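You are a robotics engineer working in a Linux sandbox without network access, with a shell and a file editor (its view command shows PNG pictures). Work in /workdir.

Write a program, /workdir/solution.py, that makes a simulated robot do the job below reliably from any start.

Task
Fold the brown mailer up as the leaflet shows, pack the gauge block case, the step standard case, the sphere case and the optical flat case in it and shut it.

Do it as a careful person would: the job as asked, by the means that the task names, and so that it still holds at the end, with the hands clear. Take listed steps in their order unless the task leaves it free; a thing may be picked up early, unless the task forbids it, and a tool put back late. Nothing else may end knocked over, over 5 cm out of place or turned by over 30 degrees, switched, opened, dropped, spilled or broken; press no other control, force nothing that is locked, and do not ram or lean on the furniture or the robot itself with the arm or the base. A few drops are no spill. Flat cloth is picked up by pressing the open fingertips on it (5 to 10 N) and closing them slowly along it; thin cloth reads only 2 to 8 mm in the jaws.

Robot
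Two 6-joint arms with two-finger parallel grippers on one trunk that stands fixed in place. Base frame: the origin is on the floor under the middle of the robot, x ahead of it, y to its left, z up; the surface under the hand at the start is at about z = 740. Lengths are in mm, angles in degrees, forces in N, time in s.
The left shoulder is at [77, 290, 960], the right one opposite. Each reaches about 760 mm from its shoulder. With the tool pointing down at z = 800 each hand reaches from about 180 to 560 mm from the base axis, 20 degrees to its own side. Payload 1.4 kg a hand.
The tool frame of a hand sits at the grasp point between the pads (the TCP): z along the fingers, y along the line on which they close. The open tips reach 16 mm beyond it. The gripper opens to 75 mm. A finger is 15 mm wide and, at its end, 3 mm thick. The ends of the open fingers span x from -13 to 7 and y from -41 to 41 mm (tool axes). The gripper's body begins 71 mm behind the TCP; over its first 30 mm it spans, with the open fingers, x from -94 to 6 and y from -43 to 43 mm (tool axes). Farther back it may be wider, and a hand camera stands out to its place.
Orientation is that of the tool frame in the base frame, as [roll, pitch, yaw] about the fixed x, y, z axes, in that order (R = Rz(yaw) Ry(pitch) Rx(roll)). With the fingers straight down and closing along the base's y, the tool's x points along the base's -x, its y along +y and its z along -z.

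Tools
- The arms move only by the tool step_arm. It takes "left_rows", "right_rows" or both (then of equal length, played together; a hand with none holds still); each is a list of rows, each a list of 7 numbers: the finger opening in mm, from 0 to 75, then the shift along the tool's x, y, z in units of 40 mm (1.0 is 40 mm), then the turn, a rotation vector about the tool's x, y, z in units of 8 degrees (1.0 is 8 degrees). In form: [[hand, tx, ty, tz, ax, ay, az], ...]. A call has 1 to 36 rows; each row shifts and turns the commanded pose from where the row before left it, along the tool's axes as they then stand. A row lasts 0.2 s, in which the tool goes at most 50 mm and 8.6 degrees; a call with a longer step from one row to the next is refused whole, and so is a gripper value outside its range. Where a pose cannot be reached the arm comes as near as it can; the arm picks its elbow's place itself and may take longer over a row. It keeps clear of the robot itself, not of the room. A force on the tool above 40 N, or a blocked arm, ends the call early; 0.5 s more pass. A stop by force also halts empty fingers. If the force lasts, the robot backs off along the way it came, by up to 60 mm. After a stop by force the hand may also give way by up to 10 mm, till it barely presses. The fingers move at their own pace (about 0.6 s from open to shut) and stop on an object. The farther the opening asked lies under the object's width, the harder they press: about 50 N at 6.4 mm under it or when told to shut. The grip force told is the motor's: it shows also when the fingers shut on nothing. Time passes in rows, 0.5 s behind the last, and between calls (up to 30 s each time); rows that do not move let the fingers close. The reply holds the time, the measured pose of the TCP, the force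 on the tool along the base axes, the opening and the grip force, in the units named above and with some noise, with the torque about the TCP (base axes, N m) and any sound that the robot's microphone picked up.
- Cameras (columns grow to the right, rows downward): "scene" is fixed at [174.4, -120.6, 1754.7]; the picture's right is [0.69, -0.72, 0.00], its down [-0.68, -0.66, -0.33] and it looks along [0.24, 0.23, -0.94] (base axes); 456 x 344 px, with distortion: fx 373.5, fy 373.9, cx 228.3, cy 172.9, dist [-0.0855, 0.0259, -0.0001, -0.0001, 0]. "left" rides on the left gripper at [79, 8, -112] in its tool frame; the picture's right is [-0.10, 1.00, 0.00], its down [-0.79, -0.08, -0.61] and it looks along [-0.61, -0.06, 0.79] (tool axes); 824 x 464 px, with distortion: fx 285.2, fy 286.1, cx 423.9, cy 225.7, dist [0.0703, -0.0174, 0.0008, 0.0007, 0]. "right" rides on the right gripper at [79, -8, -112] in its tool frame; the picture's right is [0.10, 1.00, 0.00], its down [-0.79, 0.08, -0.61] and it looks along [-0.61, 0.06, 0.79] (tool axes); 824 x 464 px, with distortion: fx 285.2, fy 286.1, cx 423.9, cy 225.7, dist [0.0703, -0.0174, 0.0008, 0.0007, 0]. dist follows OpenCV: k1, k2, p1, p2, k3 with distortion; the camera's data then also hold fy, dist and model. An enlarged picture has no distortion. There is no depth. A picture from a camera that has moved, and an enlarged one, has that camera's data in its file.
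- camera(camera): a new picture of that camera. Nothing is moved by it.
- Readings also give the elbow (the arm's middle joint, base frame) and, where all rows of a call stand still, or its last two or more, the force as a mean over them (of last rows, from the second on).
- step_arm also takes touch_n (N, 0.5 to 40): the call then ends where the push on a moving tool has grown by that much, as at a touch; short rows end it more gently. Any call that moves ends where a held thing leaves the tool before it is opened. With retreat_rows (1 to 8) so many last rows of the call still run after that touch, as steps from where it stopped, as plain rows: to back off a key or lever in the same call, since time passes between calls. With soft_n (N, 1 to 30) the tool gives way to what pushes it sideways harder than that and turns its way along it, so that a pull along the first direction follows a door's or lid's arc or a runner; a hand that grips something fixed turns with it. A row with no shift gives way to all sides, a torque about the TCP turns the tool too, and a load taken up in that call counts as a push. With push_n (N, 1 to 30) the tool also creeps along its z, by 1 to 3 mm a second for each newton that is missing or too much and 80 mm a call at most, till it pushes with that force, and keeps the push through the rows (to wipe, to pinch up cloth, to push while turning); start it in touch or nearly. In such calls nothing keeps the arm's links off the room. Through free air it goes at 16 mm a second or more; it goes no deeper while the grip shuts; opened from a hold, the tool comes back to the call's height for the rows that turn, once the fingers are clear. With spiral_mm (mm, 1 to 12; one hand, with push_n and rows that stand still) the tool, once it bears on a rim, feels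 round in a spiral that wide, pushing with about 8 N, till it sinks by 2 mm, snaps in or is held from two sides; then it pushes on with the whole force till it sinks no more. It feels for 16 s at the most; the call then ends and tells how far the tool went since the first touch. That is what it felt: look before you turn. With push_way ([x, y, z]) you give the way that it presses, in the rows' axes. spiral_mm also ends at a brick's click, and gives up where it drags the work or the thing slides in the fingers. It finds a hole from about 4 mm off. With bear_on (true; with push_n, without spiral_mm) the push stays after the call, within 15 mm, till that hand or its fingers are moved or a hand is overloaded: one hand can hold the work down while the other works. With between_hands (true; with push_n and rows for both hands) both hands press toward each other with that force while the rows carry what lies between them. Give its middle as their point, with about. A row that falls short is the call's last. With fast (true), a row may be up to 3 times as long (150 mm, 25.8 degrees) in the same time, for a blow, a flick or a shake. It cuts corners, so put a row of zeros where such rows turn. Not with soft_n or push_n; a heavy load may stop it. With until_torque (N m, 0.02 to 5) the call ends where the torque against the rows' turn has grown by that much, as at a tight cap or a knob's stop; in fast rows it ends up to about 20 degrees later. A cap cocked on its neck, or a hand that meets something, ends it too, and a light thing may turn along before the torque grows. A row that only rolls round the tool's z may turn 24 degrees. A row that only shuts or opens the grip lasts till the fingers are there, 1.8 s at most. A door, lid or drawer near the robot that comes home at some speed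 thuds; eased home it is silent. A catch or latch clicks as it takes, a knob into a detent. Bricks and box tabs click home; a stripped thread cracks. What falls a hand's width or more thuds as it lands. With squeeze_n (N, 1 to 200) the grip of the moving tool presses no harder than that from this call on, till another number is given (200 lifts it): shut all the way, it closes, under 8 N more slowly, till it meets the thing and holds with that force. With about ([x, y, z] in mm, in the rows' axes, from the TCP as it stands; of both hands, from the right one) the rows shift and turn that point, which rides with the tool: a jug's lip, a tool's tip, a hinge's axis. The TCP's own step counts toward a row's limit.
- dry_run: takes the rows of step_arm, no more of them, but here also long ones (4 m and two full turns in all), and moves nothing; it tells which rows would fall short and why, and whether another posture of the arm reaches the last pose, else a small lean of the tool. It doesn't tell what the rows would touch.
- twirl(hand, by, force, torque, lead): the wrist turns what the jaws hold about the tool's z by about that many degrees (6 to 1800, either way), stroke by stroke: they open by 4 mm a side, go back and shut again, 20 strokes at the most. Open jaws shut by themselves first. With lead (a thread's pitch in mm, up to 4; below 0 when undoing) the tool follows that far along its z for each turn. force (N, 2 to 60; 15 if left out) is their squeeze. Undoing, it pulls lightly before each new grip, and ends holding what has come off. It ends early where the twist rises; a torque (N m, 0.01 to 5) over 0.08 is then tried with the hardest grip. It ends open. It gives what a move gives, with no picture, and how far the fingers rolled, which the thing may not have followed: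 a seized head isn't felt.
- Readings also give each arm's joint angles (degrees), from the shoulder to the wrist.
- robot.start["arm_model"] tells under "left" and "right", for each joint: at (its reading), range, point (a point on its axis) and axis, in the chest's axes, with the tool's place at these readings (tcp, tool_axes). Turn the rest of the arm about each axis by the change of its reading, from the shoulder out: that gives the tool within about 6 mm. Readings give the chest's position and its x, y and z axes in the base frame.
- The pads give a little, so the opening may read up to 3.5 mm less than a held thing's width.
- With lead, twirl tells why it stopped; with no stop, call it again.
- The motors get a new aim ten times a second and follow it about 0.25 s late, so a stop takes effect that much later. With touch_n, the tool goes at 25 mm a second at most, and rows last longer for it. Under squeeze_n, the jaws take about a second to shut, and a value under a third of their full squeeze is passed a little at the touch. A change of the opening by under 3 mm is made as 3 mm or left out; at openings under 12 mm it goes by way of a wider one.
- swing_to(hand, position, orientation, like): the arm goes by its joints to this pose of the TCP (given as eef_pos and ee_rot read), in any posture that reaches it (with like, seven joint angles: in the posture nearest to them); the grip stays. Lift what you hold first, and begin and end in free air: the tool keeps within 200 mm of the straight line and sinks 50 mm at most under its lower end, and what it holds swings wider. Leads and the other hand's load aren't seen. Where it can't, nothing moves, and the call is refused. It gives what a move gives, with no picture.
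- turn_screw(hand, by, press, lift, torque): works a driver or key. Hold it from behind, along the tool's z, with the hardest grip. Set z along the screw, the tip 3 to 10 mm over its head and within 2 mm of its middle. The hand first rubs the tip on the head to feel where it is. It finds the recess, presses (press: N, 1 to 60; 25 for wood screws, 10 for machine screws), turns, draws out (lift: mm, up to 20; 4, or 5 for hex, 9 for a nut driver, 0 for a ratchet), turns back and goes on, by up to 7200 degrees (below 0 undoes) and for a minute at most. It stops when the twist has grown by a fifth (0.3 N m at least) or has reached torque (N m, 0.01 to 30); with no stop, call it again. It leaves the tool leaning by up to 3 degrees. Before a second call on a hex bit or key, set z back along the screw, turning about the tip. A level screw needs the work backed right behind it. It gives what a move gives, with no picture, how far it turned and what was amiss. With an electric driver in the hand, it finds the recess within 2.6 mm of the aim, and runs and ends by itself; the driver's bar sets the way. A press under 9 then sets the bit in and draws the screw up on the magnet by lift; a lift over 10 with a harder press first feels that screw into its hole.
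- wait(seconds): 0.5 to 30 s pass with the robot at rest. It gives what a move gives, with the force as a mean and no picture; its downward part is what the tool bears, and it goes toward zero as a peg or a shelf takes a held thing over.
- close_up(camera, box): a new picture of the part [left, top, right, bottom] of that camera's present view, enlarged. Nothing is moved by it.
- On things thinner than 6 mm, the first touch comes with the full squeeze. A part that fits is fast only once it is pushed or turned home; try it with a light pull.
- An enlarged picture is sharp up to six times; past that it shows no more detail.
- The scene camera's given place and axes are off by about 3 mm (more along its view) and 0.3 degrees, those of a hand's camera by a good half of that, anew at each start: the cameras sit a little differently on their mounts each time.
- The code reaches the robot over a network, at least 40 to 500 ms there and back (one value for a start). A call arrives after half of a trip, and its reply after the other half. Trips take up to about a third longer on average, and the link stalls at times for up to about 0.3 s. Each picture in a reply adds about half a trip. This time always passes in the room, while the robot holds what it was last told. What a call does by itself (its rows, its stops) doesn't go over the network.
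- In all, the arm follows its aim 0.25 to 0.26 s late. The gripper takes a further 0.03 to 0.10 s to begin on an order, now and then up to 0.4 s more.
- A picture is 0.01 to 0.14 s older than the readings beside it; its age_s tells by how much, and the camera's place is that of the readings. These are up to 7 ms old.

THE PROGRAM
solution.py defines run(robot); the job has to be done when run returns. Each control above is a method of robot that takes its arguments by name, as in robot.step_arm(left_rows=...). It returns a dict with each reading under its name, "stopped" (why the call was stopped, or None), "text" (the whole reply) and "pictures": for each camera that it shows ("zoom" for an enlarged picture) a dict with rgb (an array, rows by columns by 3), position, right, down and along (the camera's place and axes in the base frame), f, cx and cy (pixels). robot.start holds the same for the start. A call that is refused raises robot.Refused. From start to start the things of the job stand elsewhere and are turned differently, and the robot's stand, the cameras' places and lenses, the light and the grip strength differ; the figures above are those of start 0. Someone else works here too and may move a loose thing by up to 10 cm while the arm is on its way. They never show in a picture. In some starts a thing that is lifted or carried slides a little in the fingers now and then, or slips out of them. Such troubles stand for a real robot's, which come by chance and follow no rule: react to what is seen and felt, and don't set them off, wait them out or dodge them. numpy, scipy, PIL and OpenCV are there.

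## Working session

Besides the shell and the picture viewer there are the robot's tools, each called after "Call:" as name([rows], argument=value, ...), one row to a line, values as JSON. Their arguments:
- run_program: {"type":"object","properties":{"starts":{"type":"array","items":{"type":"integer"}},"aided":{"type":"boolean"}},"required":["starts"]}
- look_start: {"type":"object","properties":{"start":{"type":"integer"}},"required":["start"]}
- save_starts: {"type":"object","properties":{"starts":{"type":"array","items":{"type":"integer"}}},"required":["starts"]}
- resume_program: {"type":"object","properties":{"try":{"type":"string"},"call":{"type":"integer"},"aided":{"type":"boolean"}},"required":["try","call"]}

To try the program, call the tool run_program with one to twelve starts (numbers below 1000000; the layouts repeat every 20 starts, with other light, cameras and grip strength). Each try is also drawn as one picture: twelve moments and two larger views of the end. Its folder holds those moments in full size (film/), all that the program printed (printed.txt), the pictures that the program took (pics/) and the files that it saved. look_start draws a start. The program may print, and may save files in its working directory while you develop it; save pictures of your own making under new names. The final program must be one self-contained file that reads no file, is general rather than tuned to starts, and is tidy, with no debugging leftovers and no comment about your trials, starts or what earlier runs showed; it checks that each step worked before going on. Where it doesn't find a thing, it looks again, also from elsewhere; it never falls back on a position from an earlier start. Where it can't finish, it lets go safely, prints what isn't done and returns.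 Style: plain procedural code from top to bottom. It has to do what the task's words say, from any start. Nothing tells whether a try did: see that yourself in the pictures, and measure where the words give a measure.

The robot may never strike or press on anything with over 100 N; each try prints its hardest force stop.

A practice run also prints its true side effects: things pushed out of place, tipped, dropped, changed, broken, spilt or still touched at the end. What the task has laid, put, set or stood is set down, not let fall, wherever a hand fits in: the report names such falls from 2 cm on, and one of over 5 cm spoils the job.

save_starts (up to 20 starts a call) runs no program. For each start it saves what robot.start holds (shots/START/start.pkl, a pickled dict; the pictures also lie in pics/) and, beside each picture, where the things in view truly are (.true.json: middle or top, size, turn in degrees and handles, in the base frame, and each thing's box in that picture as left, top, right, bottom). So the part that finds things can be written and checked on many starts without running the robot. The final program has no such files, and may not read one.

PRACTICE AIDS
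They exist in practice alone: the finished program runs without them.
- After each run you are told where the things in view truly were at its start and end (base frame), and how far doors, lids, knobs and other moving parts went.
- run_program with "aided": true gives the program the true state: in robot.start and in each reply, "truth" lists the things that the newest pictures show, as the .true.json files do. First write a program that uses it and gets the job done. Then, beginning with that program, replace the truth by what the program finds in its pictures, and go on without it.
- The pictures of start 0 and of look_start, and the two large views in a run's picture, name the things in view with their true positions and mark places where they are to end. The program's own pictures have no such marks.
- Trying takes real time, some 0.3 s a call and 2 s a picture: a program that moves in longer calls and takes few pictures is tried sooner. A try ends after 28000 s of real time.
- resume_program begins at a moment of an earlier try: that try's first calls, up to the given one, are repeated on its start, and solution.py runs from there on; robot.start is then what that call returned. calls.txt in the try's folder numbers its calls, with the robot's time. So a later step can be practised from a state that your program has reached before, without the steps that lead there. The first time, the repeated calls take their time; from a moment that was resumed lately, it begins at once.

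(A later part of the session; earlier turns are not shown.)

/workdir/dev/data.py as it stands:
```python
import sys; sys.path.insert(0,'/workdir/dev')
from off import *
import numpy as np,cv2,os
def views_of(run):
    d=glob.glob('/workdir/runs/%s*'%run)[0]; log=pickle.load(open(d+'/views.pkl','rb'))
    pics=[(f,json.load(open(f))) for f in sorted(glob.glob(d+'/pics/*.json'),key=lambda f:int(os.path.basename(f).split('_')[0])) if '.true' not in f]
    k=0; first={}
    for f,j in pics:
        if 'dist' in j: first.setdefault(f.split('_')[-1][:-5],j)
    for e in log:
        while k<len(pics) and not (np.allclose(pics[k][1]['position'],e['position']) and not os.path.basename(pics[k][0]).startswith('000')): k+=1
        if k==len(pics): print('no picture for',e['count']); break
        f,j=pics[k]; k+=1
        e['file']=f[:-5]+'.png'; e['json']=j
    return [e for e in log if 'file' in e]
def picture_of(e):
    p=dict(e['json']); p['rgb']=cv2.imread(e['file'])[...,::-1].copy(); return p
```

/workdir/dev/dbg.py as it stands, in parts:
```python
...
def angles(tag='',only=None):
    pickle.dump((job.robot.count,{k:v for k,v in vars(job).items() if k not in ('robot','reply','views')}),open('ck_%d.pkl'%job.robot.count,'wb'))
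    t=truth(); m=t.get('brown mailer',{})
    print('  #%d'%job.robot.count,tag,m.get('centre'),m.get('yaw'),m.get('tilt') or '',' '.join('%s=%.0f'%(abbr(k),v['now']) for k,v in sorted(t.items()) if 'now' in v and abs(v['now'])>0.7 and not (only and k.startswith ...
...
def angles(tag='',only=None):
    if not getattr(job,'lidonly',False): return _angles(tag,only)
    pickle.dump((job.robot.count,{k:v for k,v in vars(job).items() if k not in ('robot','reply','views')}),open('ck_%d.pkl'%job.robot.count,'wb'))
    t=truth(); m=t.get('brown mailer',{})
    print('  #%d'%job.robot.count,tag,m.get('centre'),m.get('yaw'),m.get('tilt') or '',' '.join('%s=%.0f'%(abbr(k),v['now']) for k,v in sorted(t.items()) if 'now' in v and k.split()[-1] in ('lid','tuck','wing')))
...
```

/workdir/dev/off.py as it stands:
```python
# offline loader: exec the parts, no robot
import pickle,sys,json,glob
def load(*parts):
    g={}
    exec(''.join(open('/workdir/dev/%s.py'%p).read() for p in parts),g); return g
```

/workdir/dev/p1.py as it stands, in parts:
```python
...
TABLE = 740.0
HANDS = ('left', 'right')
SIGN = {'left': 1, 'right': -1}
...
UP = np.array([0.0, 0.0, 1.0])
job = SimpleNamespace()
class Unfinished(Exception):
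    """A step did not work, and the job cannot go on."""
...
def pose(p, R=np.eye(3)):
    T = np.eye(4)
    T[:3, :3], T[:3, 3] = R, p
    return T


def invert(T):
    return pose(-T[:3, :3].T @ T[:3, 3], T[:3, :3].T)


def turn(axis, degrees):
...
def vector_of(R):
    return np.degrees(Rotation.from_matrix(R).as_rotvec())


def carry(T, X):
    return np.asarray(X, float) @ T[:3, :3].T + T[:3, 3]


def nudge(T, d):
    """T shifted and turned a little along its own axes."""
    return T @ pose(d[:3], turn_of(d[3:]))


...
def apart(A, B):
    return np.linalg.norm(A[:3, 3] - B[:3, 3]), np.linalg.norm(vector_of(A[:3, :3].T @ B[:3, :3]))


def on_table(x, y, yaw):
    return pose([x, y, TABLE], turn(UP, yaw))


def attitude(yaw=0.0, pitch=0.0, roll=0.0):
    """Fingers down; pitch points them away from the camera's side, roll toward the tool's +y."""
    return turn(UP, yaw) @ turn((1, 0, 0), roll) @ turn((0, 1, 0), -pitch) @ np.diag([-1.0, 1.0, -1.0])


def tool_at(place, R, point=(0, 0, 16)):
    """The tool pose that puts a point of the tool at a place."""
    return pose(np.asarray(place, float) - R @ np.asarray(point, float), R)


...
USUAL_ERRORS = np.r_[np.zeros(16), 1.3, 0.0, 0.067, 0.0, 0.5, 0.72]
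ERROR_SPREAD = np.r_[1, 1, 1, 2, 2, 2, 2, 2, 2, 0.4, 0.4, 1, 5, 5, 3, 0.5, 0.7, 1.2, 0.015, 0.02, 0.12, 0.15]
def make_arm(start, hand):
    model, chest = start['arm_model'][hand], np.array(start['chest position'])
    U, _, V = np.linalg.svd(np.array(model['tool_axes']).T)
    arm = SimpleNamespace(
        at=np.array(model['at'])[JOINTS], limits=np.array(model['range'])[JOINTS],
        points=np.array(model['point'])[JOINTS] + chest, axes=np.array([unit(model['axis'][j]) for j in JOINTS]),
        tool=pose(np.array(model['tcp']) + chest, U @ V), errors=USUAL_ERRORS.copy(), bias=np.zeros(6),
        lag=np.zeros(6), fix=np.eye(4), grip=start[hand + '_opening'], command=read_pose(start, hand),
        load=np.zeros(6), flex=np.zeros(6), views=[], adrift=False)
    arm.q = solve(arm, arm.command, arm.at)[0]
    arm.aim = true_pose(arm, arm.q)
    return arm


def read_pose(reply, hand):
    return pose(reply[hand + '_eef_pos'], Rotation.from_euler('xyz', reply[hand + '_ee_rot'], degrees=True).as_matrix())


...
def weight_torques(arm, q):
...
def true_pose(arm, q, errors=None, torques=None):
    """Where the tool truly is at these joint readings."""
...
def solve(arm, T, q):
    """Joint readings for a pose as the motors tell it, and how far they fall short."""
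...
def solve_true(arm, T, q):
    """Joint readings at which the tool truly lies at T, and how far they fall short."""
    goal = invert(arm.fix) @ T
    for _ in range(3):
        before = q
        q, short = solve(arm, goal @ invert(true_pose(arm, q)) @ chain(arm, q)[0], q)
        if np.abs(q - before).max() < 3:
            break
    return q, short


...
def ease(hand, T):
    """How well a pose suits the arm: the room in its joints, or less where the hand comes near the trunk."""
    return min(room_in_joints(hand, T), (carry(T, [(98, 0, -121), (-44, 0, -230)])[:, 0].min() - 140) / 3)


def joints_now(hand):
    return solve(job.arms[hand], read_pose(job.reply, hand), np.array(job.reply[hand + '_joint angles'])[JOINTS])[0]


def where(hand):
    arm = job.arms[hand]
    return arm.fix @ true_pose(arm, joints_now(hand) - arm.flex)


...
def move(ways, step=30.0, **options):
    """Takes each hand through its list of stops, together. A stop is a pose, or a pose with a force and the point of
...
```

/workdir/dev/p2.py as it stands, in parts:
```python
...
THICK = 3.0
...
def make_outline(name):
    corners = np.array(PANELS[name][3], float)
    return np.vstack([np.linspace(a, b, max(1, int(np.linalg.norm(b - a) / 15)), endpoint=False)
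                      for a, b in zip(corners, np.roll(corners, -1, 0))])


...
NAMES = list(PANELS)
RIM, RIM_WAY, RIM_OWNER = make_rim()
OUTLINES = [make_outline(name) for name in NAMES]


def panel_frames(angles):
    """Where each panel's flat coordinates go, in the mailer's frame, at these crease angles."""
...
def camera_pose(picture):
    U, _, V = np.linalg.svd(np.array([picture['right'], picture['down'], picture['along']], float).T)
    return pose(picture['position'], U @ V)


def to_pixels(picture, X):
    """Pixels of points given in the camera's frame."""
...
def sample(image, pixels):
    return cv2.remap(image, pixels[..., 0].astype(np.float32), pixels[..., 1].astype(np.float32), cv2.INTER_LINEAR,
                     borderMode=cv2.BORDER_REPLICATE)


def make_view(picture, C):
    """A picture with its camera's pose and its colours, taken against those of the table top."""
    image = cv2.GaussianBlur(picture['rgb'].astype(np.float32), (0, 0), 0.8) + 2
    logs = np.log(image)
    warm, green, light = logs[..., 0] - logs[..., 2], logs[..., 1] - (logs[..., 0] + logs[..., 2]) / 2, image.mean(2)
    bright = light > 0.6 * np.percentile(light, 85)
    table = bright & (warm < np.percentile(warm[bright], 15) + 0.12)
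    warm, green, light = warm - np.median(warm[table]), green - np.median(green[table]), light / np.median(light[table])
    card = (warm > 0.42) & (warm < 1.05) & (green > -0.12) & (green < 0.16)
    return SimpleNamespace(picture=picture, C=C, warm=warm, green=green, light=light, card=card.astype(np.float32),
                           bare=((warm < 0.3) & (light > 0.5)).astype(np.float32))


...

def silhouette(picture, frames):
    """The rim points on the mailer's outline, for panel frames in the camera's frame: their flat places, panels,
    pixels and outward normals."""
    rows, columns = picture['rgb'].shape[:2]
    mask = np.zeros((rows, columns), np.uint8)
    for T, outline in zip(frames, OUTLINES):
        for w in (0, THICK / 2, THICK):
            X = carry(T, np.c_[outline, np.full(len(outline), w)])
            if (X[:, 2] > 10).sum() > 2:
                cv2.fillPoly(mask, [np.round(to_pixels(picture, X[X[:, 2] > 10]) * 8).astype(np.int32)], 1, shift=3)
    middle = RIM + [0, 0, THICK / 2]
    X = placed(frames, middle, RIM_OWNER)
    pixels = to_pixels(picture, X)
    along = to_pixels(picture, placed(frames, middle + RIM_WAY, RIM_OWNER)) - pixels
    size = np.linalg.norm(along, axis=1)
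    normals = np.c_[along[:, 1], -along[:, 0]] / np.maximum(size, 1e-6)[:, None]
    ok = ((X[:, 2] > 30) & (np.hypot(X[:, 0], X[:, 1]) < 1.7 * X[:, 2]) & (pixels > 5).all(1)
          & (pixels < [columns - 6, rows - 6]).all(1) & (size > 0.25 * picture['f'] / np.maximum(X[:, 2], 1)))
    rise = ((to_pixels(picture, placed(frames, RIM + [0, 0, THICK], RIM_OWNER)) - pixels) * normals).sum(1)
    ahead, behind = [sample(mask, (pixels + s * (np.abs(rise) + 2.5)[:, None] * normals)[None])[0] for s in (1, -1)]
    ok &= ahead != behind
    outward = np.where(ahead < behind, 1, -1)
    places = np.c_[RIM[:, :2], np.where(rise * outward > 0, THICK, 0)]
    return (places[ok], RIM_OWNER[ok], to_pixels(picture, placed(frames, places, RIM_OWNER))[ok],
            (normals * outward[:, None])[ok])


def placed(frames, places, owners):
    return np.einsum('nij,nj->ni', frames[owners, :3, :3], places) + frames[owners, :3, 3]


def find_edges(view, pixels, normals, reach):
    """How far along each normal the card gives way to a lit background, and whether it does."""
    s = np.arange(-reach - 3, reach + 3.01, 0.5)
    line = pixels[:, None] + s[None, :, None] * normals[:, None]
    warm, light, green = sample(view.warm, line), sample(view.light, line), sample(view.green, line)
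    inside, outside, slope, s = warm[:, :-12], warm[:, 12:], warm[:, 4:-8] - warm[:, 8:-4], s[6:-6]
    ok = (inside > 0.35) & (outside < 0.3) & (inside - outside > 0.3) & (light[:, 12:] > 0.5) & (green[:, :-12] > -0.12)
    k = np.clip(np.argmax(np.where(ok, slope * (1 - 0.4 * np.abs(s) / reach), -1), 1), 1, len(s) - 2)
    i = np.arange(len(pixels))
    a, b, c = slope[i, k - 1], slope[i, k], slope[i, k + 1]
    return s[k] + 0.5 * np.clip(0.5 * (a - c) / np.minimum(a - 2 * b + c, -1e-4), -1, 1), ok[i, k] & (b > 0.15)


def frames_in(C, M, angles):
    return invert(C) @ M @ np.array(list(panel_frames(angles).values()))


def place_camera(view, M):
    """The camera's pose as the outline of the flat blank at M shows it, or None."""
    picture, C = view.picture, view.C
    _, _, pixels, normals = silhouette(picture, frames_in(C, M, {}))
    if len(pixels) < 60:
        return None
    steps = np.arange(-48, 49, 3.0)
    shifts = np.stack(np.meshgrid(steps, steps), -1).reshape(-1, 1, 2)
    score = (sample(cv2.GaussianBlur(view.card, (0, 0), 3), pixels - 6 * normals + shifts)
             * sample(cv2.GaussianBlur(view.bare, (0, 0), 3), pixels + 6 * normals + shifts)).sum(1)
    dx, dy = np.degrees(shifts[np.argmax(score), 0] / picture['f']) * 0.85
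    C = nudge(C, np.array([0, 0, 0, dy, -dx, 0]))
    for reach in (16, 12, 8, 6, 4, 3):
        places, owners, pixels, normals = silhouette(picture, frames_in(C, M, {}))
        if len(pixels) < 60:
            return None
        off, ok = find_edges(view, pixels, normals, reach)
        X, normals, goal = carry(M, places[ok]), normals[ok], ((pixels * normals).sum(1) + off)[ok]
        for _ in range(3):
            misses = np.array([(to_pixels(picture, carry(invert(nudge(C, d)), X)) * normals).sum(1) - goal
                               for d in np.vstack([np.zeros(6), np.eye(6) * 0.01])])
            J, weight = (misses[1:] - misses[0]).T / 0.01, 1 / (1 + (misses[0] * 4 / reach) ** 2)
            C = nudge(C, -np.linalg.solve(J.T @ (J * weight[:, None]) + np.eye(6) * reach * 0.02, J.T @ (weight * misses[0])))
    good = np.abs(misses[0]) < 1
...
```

```bash
cd /workdir; cp -r dev dev_ctx4; python3 - <<'E'
s=open('dev/p2.py').read()
head=s[:s.index('def make_view')]
sil=s[s.index('def silhouette'):s.index('def find_edges')]
head=head.replace("""OUTLINES = [make_outline(name) for name in NAMES]
""","""OUTLINES = [make_outline(name) for name in NAMES]
OUTLINE = np.vstack([np.c_[outline, np.full(len(outline), THICK / 2)] for outline in OUTLINES])
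OUTLINE_OWNER = np.repeat(np.arange(len(NAMES)), [len(outline) for outline in OUTLINES])
""")
new=head+'''def fill_hull(image, pixels, value=1):
    cv2.fillConvexPoly(image, cv2.convexHull(np.round(pixels * 8).astype(np.int32)), value, shift=3)


def hand_shape(opening):
    """The corners of the two fingers and of the gripper's body, in the tool's frame."""
    finger = ((-6, 16, 3), (-22, -8, 8), (-52, -35, 18), (-90, -62, 27))
    fingers = [[(x, s * (opening / 2 + y), z) for far, z, thick in finger for x in (far, 6) for y in (0, thick)] for s in (1, -1)]
    return fingers + [[(x, y, z) for x in (-94, 10) for y in (-54, 54) for z in (-60, -120)]]


def make_view(camera, picture, C, hidden):
    """A picture with its camera's pose and its colours, taken against those of the table top."""
    image = cv2.GaussianBlur(picture['rgb'].astype(np.float32), (0, 0), 0.8) + 2
    logs = np.log(image)
    warm, green, light = logs[..., 0] - logs[..., 2], logs[..., 1] - (logs[..., 0] + logs[..., 2]) / 2, image.mean(2)
    if camera not in job.tints:
        bright = light > 0.6 * np.percentile(light, 85)
        table = bright & (warm < np.percentile(warm[bright], 8) + 0.1)
        job.tints[camera] = [np.median(colour[table]) for colour in (warm, green, light)]
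    warm, green, light = warm - job.tints[camera][0], green - job.tints[camera][1], light / job.tints[camera][2] * ~hidden
    card = (warm > 0.47) & (np.abs(green) < 0.14) & (light > 0.15)
    bare = (warm < 0.4) & (light > 0.5)
    evidence = cv2.resize(card.astype(np.float32) - bare, None, fx=0.25, fy=0.25, interpolation=cv2.INTER_AREA)
    return SimpleNamespace(picture=picture, C=C, warm=warm, green=green, light=light, card=card, bare=bare, evidence=evidence)


def look(camera):
    picture = job.robot.camera(camera=camera)['pictures'][camera]
    hidden = np.zeros(picture['rgb'].shape[:2], np.uint8)
    if camera == 'scene':
        return make_view(camera, picture, camera_pose(picture), hidden > 0)
    mount = invert(read_pose(job.reply, camera)) @ camera_pose(picture)
    for part in hand_shape(job.reply[camera + '_opening']):
        fill_hull(hidden, to_pixels(picture, carry(invert(mount), part)))
    view = make_view(camera, picture, where(camera) @ mount, cv2.dilate(hidden, np.ones((9, 9), np.uint8)) > 0)
    view.mount = mount
    return view


def climb(score, start, steps, halvings):
    """Searches from start for the highest score, in ever smaller steps along each axis."""
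    x, best = np.array(start, float), score(np.array(start, float))
    for scale in 0.5 ** np.arange(halvings + 1):
        for _ in range(8):
            before = best
            for step in np.vstack([np.diag(steps), -np.diag(steps)]) * scale:
                value = score(x + step)
                if value > best:
                    x, best = x + step, value
            if best == before:
                break
    return x, best


# ---------------------------------------------------------------- finding the mailer

'''+sil+'''def find_edges(view, pixels, normals, reach):
    """How far along each normal the card gives way to a lit background, and whether it does."""
    s = np.arange(-reach - 3, reach + 3.01, 0.5)
    line = pixels[:, None] + s[None, :, None] * normals[:, None]
    warm, light, green = sample(view.warm, line), sample(view.light, line), sample(view.green, line)
    inside, outside, slope, s = warm[:, :-12], warm[:, 12:], warm[:, 4:-8] - warm[:, 8:-4], s[6:-6]
    ok = (inside > 0.4) & (outside < 0.4) & (inside - outside > 0.25) & (light[:, 12:] > 0.45) & (green[:, :-12] > -0.14)
    k = np.clip(np.argmax(np.where(ok, slope * (1 - 0.4 * np.abs(s) / reach), -1), 1), 1, len(s) - 2)
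    i = np.arange(len(pixels))
    a, b, c = slope[i, k - 1], slope[i, k], slope[i, k + 1]
    return s[k] + 0.5 * np.clip(0.5 * (a - c) / np.minimum(a - 2 * b + c, -1e-4), -1, 1), ok[i, k] & (b > 0.13)


def frames_of(M, angles):
    return M @ np.array(list(panel_frames(angles).values()))


def align(views, frames_at, start, spread, reaches):
    """Lays the outline on the card's edges. frames_at gives the panels' frames in each camera for a set of numbers,
    which are expected within spread of zero. Gives the numbers, how sure each is and the edges' misses."""
    x, doubt, misses = np.array(start, float), np.array(spread, float), np.zeros(0)
    for reach in reaches:
        edges = []
        for view, frames in zip(views, frames_at(x)):
            places, owners, pixels, normals = silhouette(view.picture, frames)
            off, ok = find_edges(view, pixels, normals, reach) if len(pixels) else (np.zeros(0), np.zeros(0, bool))
            edges.append((places[ok], owners[ok], normals[ok], ((pixels * normals).sum(1) + off)[ok]))

        def misses_at(x):
            return np.concatenate([(to_pixels(view.picture, placed(frames, places, owners)) * normals).sum(1) - goal
                                   for view, frames, (places, owners, normals, goal) in zip(views, frames_at(x), edges)])

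        misses = misses_at(x)
        J = np.array([misses_at(x + d) - misses for d in np.eye(len(x)) * 0.01]).T / 0.01
        for _ in range(4):
            weight = 1 / (1 + (misses * 4 / reach) ** 2) / (0.4 + reach / 8) ** 2
            covariance = np.linalg.inv(J.T @ (J * weight[:, None]) + np.diag(np.power(spread, -2.0)))
            step = -covariance @ (J.T @ (weight * misses) + x / np.square(spread))
            x, misses, doubt = x + step, misses + J @ step, np.sqrt(np.diag(covariance))
    return x, doubt, misses


def covered(view, frames):
    """The part of a view's evidence that the mailer covers."""
    pixels = to_pixels(view.picture, placed(invert(view.C) @ frames, OUTLINE, OUTLINE_OWNER))
    mask = np.zeros(view.evidence.shape, np.uint8)
    for outline in np.split(np.round((pixels - 1.5) * 2).astype(np.int32), np.cumsum([len(o) for o in OUTLINES[:-1]])):
        cv2.fillPoly(mask, [outline], 1, shift=3)
    return mask


def agreement(views, M, angles):
    frames = frames_of(M, angles)
    return sum(view.evidence[covered(view, frames) > 0].sum() for view in views)


def disagreement(views):
    """The share of the mailer, as it is believed to be, that the views contradict."""
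    frames, wrong, seen = frames_of(job.M, job.angles), 0, 1
    for view in views:
        mask, spot = covered(view, frames), np.ones((3, 3), np.uint8)
        inside, around = view.evidence[cv2.erode(mask, spot) > 0], cv2.dilate(mask, spot, iterations=6) > cv2.dilate(mask, spot)
        wrong += (inside < -0.5).sum() + (view.evidence[around] > 0.9).sum()
        seen += (inside > 0.5).sum()
    return wrong / seen if seen > 100 else 1.0


def moved(M, x):
    return M @ pose([x[0], x[1], 0], turn(UP, x[2]))


def search_mailer(views, reach, turns):
    """Tries places all round the one where the mailer was expected, and takes the best."""
    def score(x):
        return agreement(views, moved(job.M, x), job.angles)

    steps = np.arange(-reach, reach + 1, 40)
    tries = sorted(((u, v, yaw) for u in steps for v in steps for yaw in range(-turns, turns + 1, 20)), key=score)
    job.M = moved(job.M, max((climb(score, x, (16, 16, 8), 3) for x in tries[-4:]), key=lambda found: found[1])[0])


def fit_mailer(views, loose):
    """Fits the mailer's pose and creases to the views. The loose creases may be far from their expected angles."""
    names = list(dict.fromkeys([*loose, *job.angles]))
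    expected = np.array([job.angles.get(name, 0.0) for name in names])
    spread = np.r_[30, 30, 15, [30 if name in loose else 4 for name in names], np.full(2 * len(views), 0.12)]
    count = 3 + len(names)

    def state(x):
        return moved(job.M, x), dict(zip(names, expected + x[3:]))

    def score(x):
        return agreement(views, *state(x)) - 2 * np.square(x / spread[:len(x)]).sum()

    def frames_at(x):
        frames = frames_of(*state(x[:count]))
        return [invert(nudge(view.C, np.r_[0, 0, 0, tilt, 0])) @ frames for view, tilt in zip(views, x[count:].reshape(-1, 2))]

    x = np.zeros(count)
    for _ in range(2):
        x[:3] = climb(lambda shift: score(np.r_[shift, x[3:]]), x[:3], (8, 8, 4), 2)[0]
        for k in range(3, 3 + len(loose)):
            x[k] = max(np.arange(-10, 146, 5) - expected[k - 3], key=lambda a: score(np.r_[x[:k], a, x[k + 1:]]))
    x, doubt, _ = align(views, frames_at, np.r_[x, np.zeros(2 * len(views))], spread, (10, 6, 4, 3))
    job.M, job.angles = state(x[:count])
    job.doubt = dict(zip(names, doubt[3:]))


def glance(hand):
    """Corrects the mailer's pose by a picture from where the hand is. Tells whether it lies where it was thought to."""
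    view = look(hand)
    x = align([view], lambda x: [invert(view.C) @ frames_of(moved(job.M, x), job.angles)], np.zeros(3), (2, 2, 0.4), (10, 6, 4))[0]
    job.M = moved(job.M, x)
    return disagreement([view]) < 0.1


# ---------------------------------------------------------------- calibration

def place_camera(view):
    """The camera's pose as the outline of the flat blank shows it, or None."""
    frames = frames_of(job.M, {})
    _, _, pixels, normals = silhouette(view.picture, invert(view.C) @ frames)
    if len(pixels) < 60:
        return None
    steps = np.arange(-48, 49, 3.0)
    shifts = np.stack(np.meshgrid(steps, steps), -1).reshape(-1, 1, 2)
    card, bare = [cv2.GaussianBlur(mask.astype(np.float32), (0, 0), 3) for mask in (view.card, view.bare)]
    score = (sample(card, pixels - 6 * normals + shifts) * sample(bare, pixels + 6 * normals + shifts)).sum(1)
    dx, dy = np.degrees(shifts[np.argmax(score), 0] / view.picture['f']) * 0.85
    x, _, misses = align([view], lambda x: [invert(nudge(view.C, x)) @ frames], (0, 0, 0, dy, -dx, 0),
                         (20, 20, 20, 5, 5, 5), (16, 12, 8, 6, 4, 3))
    good = np.abs(misses) < 1
    return nudge(view.C, x) if good.sum() > 70 and good.mean() > 0.75 else None


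def parked(hand):
    return pose([300, SIGN[hand] * 300, 985], attitude())


def fit_errors(arm):
    """Fits the arm's errors to the poses that its camera saw. Gives each view's miss in mm."""
    torques = [weight_torques(arm, q) for q, _ in arm.views]

    def misses(x):
        errors = USUAL_ERRORS + x * ERROR_SPREAD
        offs = [invert(true_pose(arm, q, errors, t)) @ T for (q, T), t in zip(arm.views, torques)]
        return np.concatenate([np.r_[D[:3, 3] / 0.7, cv2.Rodrigues(D[:3, :3])[0].ravel() * 400] for D in offs] + [x * 0.5])

    found = least_squares(misses, (arm.errors - USUAL_ERRORS) / ERROR_SPREAD, loss='soft_l1', f_scale=2.0, max_nfev=30,
                          diff_step=1e-3)
    arm.errors = USUAL_ERRORS + found.x * ERROR_SPREAD
    arm.aim = true_pose(arm, arm.q)
    return np.linalg.norm(found.fun[:-len(found.x)].reshape(-1, 6)[:, :3], axis=1) * 0.7


def calibrate(hand):
    """Looks at the flat blank from the postures that the job uses, and learns where the hand truly is."""
    arm, s = job.arms[hand], SIGN[hand]
    arm.views = []
    stops = [(-20, 110, 170, 0, 10, 0), (-60, 170, 90, 10, 0, -20), (0, 170, 80, -60, 10, 0), (70, 120, 100, -100, 25, 0),
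             (130, 60, 130, -70, 10, 15), (40, 0, 90, -30, 0, 20), (-30, -40, 110, -10, 25, -15), (-80, 10, 80, 20, 20, 0),
             (-60, 60, 70, -80, 30, -15), (0, 90, 70, -90, 0, 15), (10, 130, 110, -85, 40, 10), (-40, 215, 195, -10, 5, 0)]
    facing = pose(job.M[:3, 3])
    for u, v, w, yaw, pitch, roll in stops:
        T = facing @ tool_at([u, s * v, w], attitude(s * yaw, pitch, s * roll))
        if ease(hand, T) < 3:
            continue
        move({hand: [T, T]}, step=40)
        view = look(hand)
        C = place_camera(view)
        if C is not None:
            arm.views.append((joints_now(hand), C @ invert(view.mount)))
            if len(arm.views) == 1:
                fit_errors(arm)
    good = len(arm.views) > 4 and np.sort(fit_errors(arm))[-2] < 2.5
    move({hand: parked(hand)}, step=40)
    return good


def find_blank():
    """Finds the flat blank and calibrates both arms on it. It has to lie still from the first picture to the last."""
    for _ in range(4):
        move({hand: [parked(hand)] * 2 for hand in HANDS}, step=40)
        job.M = on_table(400, 0, 0)
        views = [look(camera) for camera in (*HANDS, 'scene')]
        search_mailer(views, 200, 60)
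        fit_mailer(views[2:], ())
        if all(calibrate(hand) for hand in HANDS):
            before = job.M
            fit_mailer([look('left')], ())
            if apart(before, job.M)[0] < 4 and apart(before, job.M)[1] < 1:
                job.M = before
                return
    raise Unfinished('the flat mailer was not found')


def begin(robot):
    job.robot, job.reply = robot, robot.start
    job.arms = {hand: make_arm(robot.start, hand) for hand in HANDS}
    job.angles, job.tints, job.cases = {}, {}, {}
'''
open('dev/p2.py','w').write(new)
p=open('dev/p1.py').read()
p=p.replace("lag=np.zeros(6), fix=np.eye(4), grip=start[hand + '_opening'], command","lag=np.zeros(6), grip=0, command")
p=p.replace("    goal = invert(arm.fix) @ T\n","").replace("solve(arm, goal @ invert","solve(arm, T @ invert").replace("return arm.fix @ true_pose","return true_pose")
open('dev/p1.py','w').write(p)
E
cat > dev/p3.py <<'E'


# ---------------------------------------------------------------- finding the cases

CASE_WIDTH = 36.0
CASES = {   # length, height, the hand that packs it and its place in the mailer
    'step standard case': SimpleNamespace(length=50.0, height=18.0, hand='left', u=25, v=30),
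    'optical flat case': SimpleNamespace(length=42.0, height=18.0, hand='right', u=25, v=-34),
    'gauge block case': SimpleNamespace(length=58.0, height=20.0, hand='left', u=-17, v=27),
    'sphere case': SimpleNamespace(length=36.0, height=24.0, hand='right', u=-17, v=-37)}
CELL = 5.0
MAP_X, MAP_Y = np.meshgrid(np.arange(100, 850, CELL), np.arange(-700, 700, CELL), indexing='ij')


def case_corners(name):
    """The frame of a case lies under its middle, with y along its length."""
    case = CASES[name]
    return np.array([(x * CASE_WIDTH / 2, y * case.length / 2, z) for x in (-1, 1) for y in (-1, 1) for z in (0, case.height)])


def case_colours(view, name):
    """Where a view shows the colour of a case, and where it shows the white of a label."""
    warm, green, light = view.warm, view.green, view.light
    white = (warm > 0.1) & (warm < 0.45) & (np.abs(green) < 0.12) & (light > 0.4)
    own = {'gauge block case': (green < -0.16) & (warm > -0.2), 'step standard case': (warm < -0.35) & (green < 0.25),
           'sphere case': green > 0.22 - 0.1 * np.minimum(warm, 0), 'optical flat case': white}[name]
    return own & (light > 0.1), white


def fit_case(view, name, pose_at, starts, steps):
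    """Lays a case's outline on its colour, from each of the starts. Gives its pose and how well it fits, up to 1."""
    own, white = case_colours(view, name)
    corners, inward = case_corners(name), invert(view.C)
    middle = carry(inward @ pose_at(starts[0]), corners.mean(0))
    zoom, centre = middle[2] / view.picture['f'] * 1.4, to_pixels(view.picture, middle)
    grid = (np.stack(np.meshgrid(np.arange(200), np.arange(200)), -1) - 100) / zoom + centre
    inside = ((grid > 0) & (grid < own.shape[::-1])).all(-1)
    own, other = [sample(mask.astype(np.float32), grid) * inside for mask in (own, ~own & ~white & (view.light > 0))]

    def cover(x):
        mask = np.zeros((200, 200), np.uint8)
        fill_hull(mask, (to_pixels(view.picture, carry(inward @ pose_at(x), corners)) - centre) * zoom + 100)
        return mask

    evidence = own - other
    x, _ = max((climb(lambda x: cv2.mean(evidence * cover(x))[0], x, steps, 4) for x in starts), key=lambda found: found[1])
    mask = cover(x)
    around = cv2.dilate(mask, np.ones((21, 21), np.uint8)) - mask
    shown = min(1, (own * mask).sum() / max(0.3 * mask.sum(), 1))
    return pose_at(x), shown * (1 - ((other * mask).sum() + (own * around).sum()) / max(mask.sum(), 1))


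def spot_case(view, name, floor=0.0):
    """The poses at which a view may show a case lying this high above the table, each with how well it fits."""
    own = cv2.morphologyEx(case_colours(view, name)[0].astype(np.uint8), cv2.MORPH_OPEN, np.ones((3, 3), np.uint8))
    _, _, stats, centres = cv2.connectedComponentsWithStats(cv2.morphologyEx(own, cv2.MORPH_CLOSE, np.ones((5, 5), np.uint8)))
    found, picture = [], view.picture
    lens = np.array([[picture['f'], 0, picture['cx']], [0, picture['fy'], picture['cy']], [0, 0, 1]])
    for area, centre in zip(stats[1:, 4], centres[1:]):
        ray = view.C[:3, :3] @ np.r_[cv2.undistortPoints(centre[None], lens, np.array(picture['dist'], float)).ravel(), 1]
        depth = (TABLE + floor + CASES[name].height / 2 - view.C[2, 3]) / min(ray[2], -0.01)
        x, y, _ = view.C[:3, 3] + depth * ray
        if 150 < x < 800 and abs(y) < 620 and 400 < area * (depth / picture['f']) ** 2 < 6000:
            found.append(fit_case(view, name, lambda p: pose([p[0], p[1], TABLE + floor], turn(UP, p[2])),
                                  [(x, y, yaw) for yaw in (0, 45, 90, 135)], (4, 4, 12)))
    return found


def bare_table(view):
    """The cells of the map that a view shows as bare table top."""
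    X = carry(invert(view.C), np.stack([MAP_X, MAP_Y, np.full_like(MAP_X, TABLE)], -1))
    pixels = to_pixels(view.picture, X)
    table = (np.abs(view.warm) < 0.13) & (np.abs(view.green) < 0.1) & (view.light > 0.45)
    inside = (np.hypot(X[..., 0], X[..., 1]) < 1.7 * X[..., 2]) & ((pixels > 0) & (pixels < table.shape[::-1])).all(-1)
    return inside & (sample(table.astype(np.float32), pixels) > 0.5)
E
cat >> dev/data.py <<'E'
def rebuild(G,e,C=None,opening=0):
    """the view of a logged picture"""
    p=picture_of(e); cam=e['camera']; hidden=np.zeros(p['rgb'].shape[:2],np.uint8)
    if cam!='scene':
        mount=G['pose']([79,8*G['SIGN'][cam],-112],np.array([[-0.0995*G['SIGN'][cam],0.995,0],[-0.787,-0.0787*G['SIGN'][cam],-0.612],[-0.609,-0.0609*G['SIGN'][cam],0.791]]).T)
        for part in G['hand_shape'](e.get('opening',opening)): G['fill_hull'](hidden,G['to_pixels'](p,G['carry'](G['invert'](mount),part)))
        hidden=cv2.dilate(hidden,np.ones((9,9),np.uint8))
    return G['make_view'](cam,p,e['C'] if C is None else C,hidden>0)
E
cat > dev/t_cases.py <<'E'
import sys; sys.path.insert(0,'/workdir/dev')
from data import *
G=load('p1','p2','p3'); globals().update(G)
import time
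np.set_printoptions(precision=1,suppress=True,linewidth=200)
maps=[]
for s in (1,7,14,19):
    L=views_of('064_start%d'%s); job.tints={}; known={}
    for e in L: known.update(e['truth'])
    m=known['brown mailer']; D=L[-1]['M']@invert(on_table(*m['centre'][:2],m['yaw']+90))
    over=[e for e in L if e['tag']=='over'][:4]; close=[e for e in L if e['tag']=='close']
    V=[rebuild(G,e) for e in over]; W=[rebuild(G,e,opening=75) for e in close]; t=time.time()
    for n in CASES:
        T=D@on_table(*known[n]['centre'][:2],known[n]['yaw']+90); out=[]
        for vs in (V,W):
            for k,v in enumerate(vs):
                for F,q in spot_case(v,n):
                    d=invert(T)@F; yaw=(vector_of(d[:3,:3])[2]+90)%180-90
                    if n[:2]=='sp': yaw=(yaw+45)%90-45
                    if np.linalg.norm(d[:2,3])<15: out.append('%d:%.2f(%.1f,%.1f,%.0f)'%(k,q,*d[:2,3],yaw))
                    elif q>0.5: out.append('%d:FALSE %.2f@%d,%d'%(k,q,*F[:2,3]))
            out.append('|')
        print(s,n[:6],*out)
    print('%.1fs'%(time.time()-t))
    maps.append(np.any([bare_table(v) for v in V],0)[::-1,::-1].astype(np.uint8)*255)
im=W[0].picture['rgb'][...,::-1].copy(); im[W[0].light==0]//=3; im[W[0].light==0]+=np.uint8([60,0,0])
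cv2.imwrite('pics/t.png',np.hstack([cv2.cvtColor(np.vstack([np.hstack(maps[:2]),np.hstack(maps[2:])]),8),cv2.resize(im,(533,300))]))
E
python3 dev/t_cases.py
```

```text
1 step s 0:0.81(-1.8,-0.3,-1) 1:FALSE 0.67@436,-611 2:0.85(-0.5,-1.1,0) 3:FALSE 0.92@422,-611 | 0:0.87(-0.9,1.8,4) 2:0.81(-2.5,-2.0,-1) 3:0.65(-13.8,-4.2,11) |
1 optica 0:FALSE 0.93@188,-57 0:0.84(3.6,10.5,-2) 1:FALSE 0.50@413,-573 1:FALSE 0.74@524,-490 2:0.82(2.8,6.6,-4) 3:FALSE 0.75@431,-573 3:FALSE 0.74@508,-490 3:0.89(1.9,1.0,-1) | 0:FALSE 0.81@191,145 0:FALSE 0.94@562,-238 1:0.98(-5.6,0.5,0) 3:0.74(-4.2,0.8,-2) |
1 gauge  0:0.90(-2.0,2.1,0) | 0:0.91(-2.1,1.6,-0) 0:FALSE 0.81@407,-502 2:0.94(-2.1,4.6,3) 3:0.86(-3.2,12.2,7) |
1 sphere 0:0.95(-4.1,-3.6,-3) 1:0.77(-1.1,0.5,-3) | 0:0.85(-2.8,-5.8,-18) 1:0.82(0.3,0.5,0) |
3.7s
7 step s 0:0.90(1.4,-4.4,4) 1:FALSE 0.73@386,-608 1:0.59(-2.7,-3.5,4) 2:0.85(1.7,-2.3,-0) | 0:0.88(0.1,-2.7,1) 2:0.86(1.8,-1.9,-0) |
7 optica 1:0.93(-0.3,1.6,-1) 1:FALSE 0.53@366,-575 1:FALSE 0.73@472,-491 1:FALSE 0.85@614,459 3:FALSE 0.71@455,-491 | 0:FALSE 0.65@173,101 1:FALSE 0.53@473,-591 3:0.87(-3.9,1.4,-0) 3:FALSE 0.53@373,-574 3:FALSE 0.56@370,-578 |
7 gauge  0:0.93(3.2,1.6,0) | 0:0.87(2.3,0.5,0) |
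7 sphere 0:0.80(-2.0,3.1,-14) 1:0.81(-2.3,2.9,1) 2:0.84(-1.7,1.4,13) 3:0.83(0.7,1.7,-5) | 1:0.88(-0.6,1.9,-0) 3:0.85(1.1,-0.5,-2) |
3.4s
14 step s 0:0.81(0.2,0.5,-0) 1:FALSE 0.57@539,-549 2:0.64(2.3,0.9,-0) 3:FALSE 0.60@397,-416 3:FALSE 0.62@531,-555 | 0:FALSE 0.76@277,269 0:0.85(0.1,-1.2,1) 2:0.87(-0.8,-0.0,-0) 2:FALSE 0.58@417,-440 |
14 optica 0:0.78(-4.0,-4.7,6) 0:FALSE 0.93@498,330 0:FALSE 0.88@642,-550 1:0.90(3.9,-4.0,-0) 1:FALSE 0.56@514,-521 1:FALSE 0.79@642,-429 3:0.91(2.6,-3.0,-0) 3:FALSE 0.51@512,-522 3:FALSE 0.74@622,-433 3:FALSE 0.89@757,525 | 0:FALSE 0.54@637,512 0:FALSE 0.72@766,76 1:0.75(8.8,1.6,2) 1:FALSE 0.71@244,-127 2:FALSE 0.62@405,-223 3:FALSE 0.74@217,-259 3:0.80(8.6,-0.5,4) |
14 gauge  0:0.93(2.3,0.9,-0) 1:0.98(-6.7,5.8,1) 2:0.91(-0.5,0.6,-0) | 0:0.87(0.6,-0.3,1) 1:FALSE 0.91@480,364 2:0.90(2.3,-0.2,-0) 2:FALSE 0.82@499,-454 |
14 sphere 0:0.80(0.0,-2.3,19) 1:0.71(3.8,-1.9,-12) 2:0.82(1.7,-0.4,13) 3:0.75(3.9,-2.9,-8) | 1:0.76(7.1,-0.9,-0) 3:0.74(6.9,-2.2,0) |
5.8s
19 step s 1:FALSE 0.53@488,-604 1:0.73(3.4,2.6,-7) 2:0.82(3.0,-1.1,-1) 3:FALSE 0.65@485,-592 | 0:FALSE 0.53@182,163 0:0.85(3.4,1.1,-4) 2:0.88(2.4,0.7,1) |
19 optica 0:0.80(10.3,-2.1,-1) 1:FALSE 0.54@466,-569 1:FALSE 0.76@587,-486 2:0.80(6.5,-1.4,-6) 3:FALSE 0.60@464,-570 3:FALSE 0.75@569,-487 3:0.94(5.7,4.2,-0) 3:FALSE 0.76@718,466 | 0:FALSE 0.91@155,297 1:FALSE 0.85@233,-591 1:FALSE 0.81@595,-537 2:FALSE 0.57@802,203 3:0.78(7.7,-1.1,0) 3:FALSE 0.52@465,-584 |
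19 gauge  0:0.90(2.4,-3.1,-1) | 0:0.86(2.6,-3.5,1) 3:FALSE 0.63@450,-489 |
19 sphere 1:0.79(2.3,4.8,-3) | 1:0.82(8.0,1.5,-1) |
3.4s
```

View /workdir/pics/t.png

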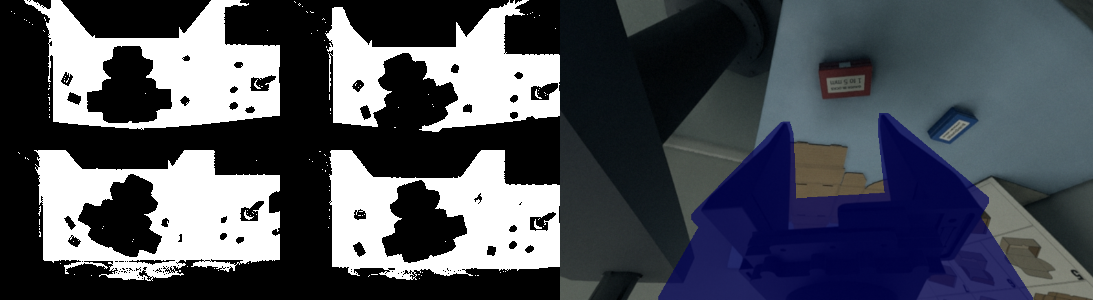

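```bash
cd /workdir; python3 - <<'E'
import sys; sys.path.insert(0,'/workdir/dev')
from data import *
G=load('p1','p2','p3'); globals().update(G)
cols=[]
for s in (1,7,14,19):
    L=views_of('064_start%d'%s); job.tints={}; known={}
    for e in L: known.update(e['truth'])
    m=known['brown mailer']; D=L[-1]['M']@invert(on_table(*m['centre'][:2],m['yaw']+90))
    over=[e for e in L if e['tag']=='over'][:4]; close=[e for e in L if e['tag']=='close']
    V=[rebuild(G,e) for e in over]; W=[rebuild(G,e,opening=75) for e in close]
    hood={1:(516,-490),7:(464,-491),14:(513,-421),19:(578,-486)}[s]
    for v,X,r in ((W[3],carry(D,known['optical flat case']['centre']),50),(V[3],(*hood,750),45),(W[1],carry(D,known['sphere case']['centre']),45)):
        c=to_pixels(v.picture,carry(invert(v.C),X)); g=np.stack(np.meshgrid(np.arange(130),np.arange(130)),-1)/65*r-r+c
        f=lambda a:cv2.cvtColor(np.clip(sample(a.astype(np.float32),g)*255,0,255).astype(np.uint8),8)
        cols.append(np.vstack([np.clip(sample(v.picture['rgb'][...,::-1].copy(),g)*1.5,0,255).astype(np.uint8),f(v.warm*1.5+.3),f(v.light/1.4)]))
cv2.imwrite('pics/t.png',np.hstack(cols))
E
```

```text
(no output)
```

View /workdir/pics/t.png

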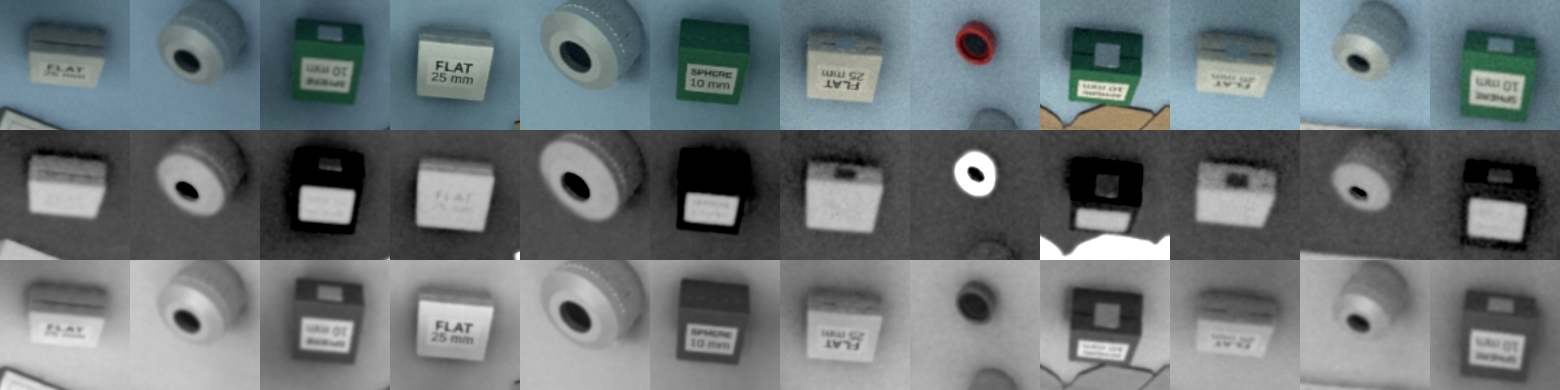

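```bash
cd /workdir; python3 - <<'E'
import sys; sys.path.insert(0,'/workdir/dev')
from data import *
G=load('p1','p2','p3'); globals().update(G)
np.set_printoptions(precision=1,suppress=True,linewidth=200)
for s in (1,7,14,19):
    L=views_of('064_start%d'%s); job.tints={}
    st=pickle.load(open(glob.glob('runs/064_start%d/ck_*.pkl'%s)[0],'rb'))[1]; start=pickle.load(open('shots/%d/start.pkl'%s,'rb'))
    for h in HANDS:
        arm=st['arms'][h]; fit_errors(arm); fit_errors(arm)
        mount=invert(read_pose(start,h))@camera_pose(start['pictures'][h])
        es=[e for e in L if e['camera']==h and e['tag'] in('calib','over')]
        ims=np.array([picture_of(e)['rgb'].astype(np.float32).mean(2) for e in es]); im=np.percentile(ims,70,axis=0); p=picture_of(es[0])
        big=cv2.resize(im[170:230,400:450],None,fx=8,fy=8,interpolation=cv2.INTER_CUBIC); thr=(np.median(big[:40])+np.median(big[330:400,180:220]))/2
        dark=big<thr; rows=np.where(dark.sum(1)>24)[0]; top=rows[0]
        col=np.mean([np.where(dark[r])[0].mean() for r in range(top+24,top+80)])
        got=np.array([400+(col+.5)/8-.5,170+(top+.5)/8-.5])
        nom=to_pixels(p,carry(invert(mount),(6,0,16))); pred=to_pixels(p,carry(invert(nudge(np.eye(4),arm.errors[6:12])@mount),(6,0,16)))
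        print(s,h,'seen-nominal',got-nom,'predicted',pred-nom,arm.errors[6:12])
E
```

```text
1 left seen-nominal [2.2 0.3] predicted [-0.3 -2.7] [-1.3  0.  -0.4 -0.1 -0.3 -0.1]
1 right seen-nominal [-3.6 -1.5] predicted [-4.3 -2.6] [-2.1  2.3  1.4 -0.1 -0.2  0.4]
7 left seen-nominal [-1.7 -3.2] predicted [ 0.4 -2.2] [-1.  -0.3 -0.5  0.  -0.1 -0.3]
7 right seen-nominal [1.2 0. ] predicted [-1.1 -1.3] [-0.4  0.5 -0.4 -0.1 -0.1  0.6]
14 left seen-nominal [-0.5  1.3] predicted [2.1 0.4] [ 0.7 -1.1 -0.5 -0.1 -0.3 -0.1]
14 right seen-nominal [1.  2.9] predicted [0.2 2.2] [ 0.7 -0.2  1.1  0.  -0.1  0.3]
19 left seen-nominal [-3.4 -3.9] predicted [ 0.2 -2. ] [-0.4 -0.1 -1.3 -0.1 -0.2 -0.3]
19 right seen-nominal [-2.7 -0.3] predicted [-2.2 -1.5] [ 0.2  1.1 -1.6 -0.  -0.  -0.2]
```

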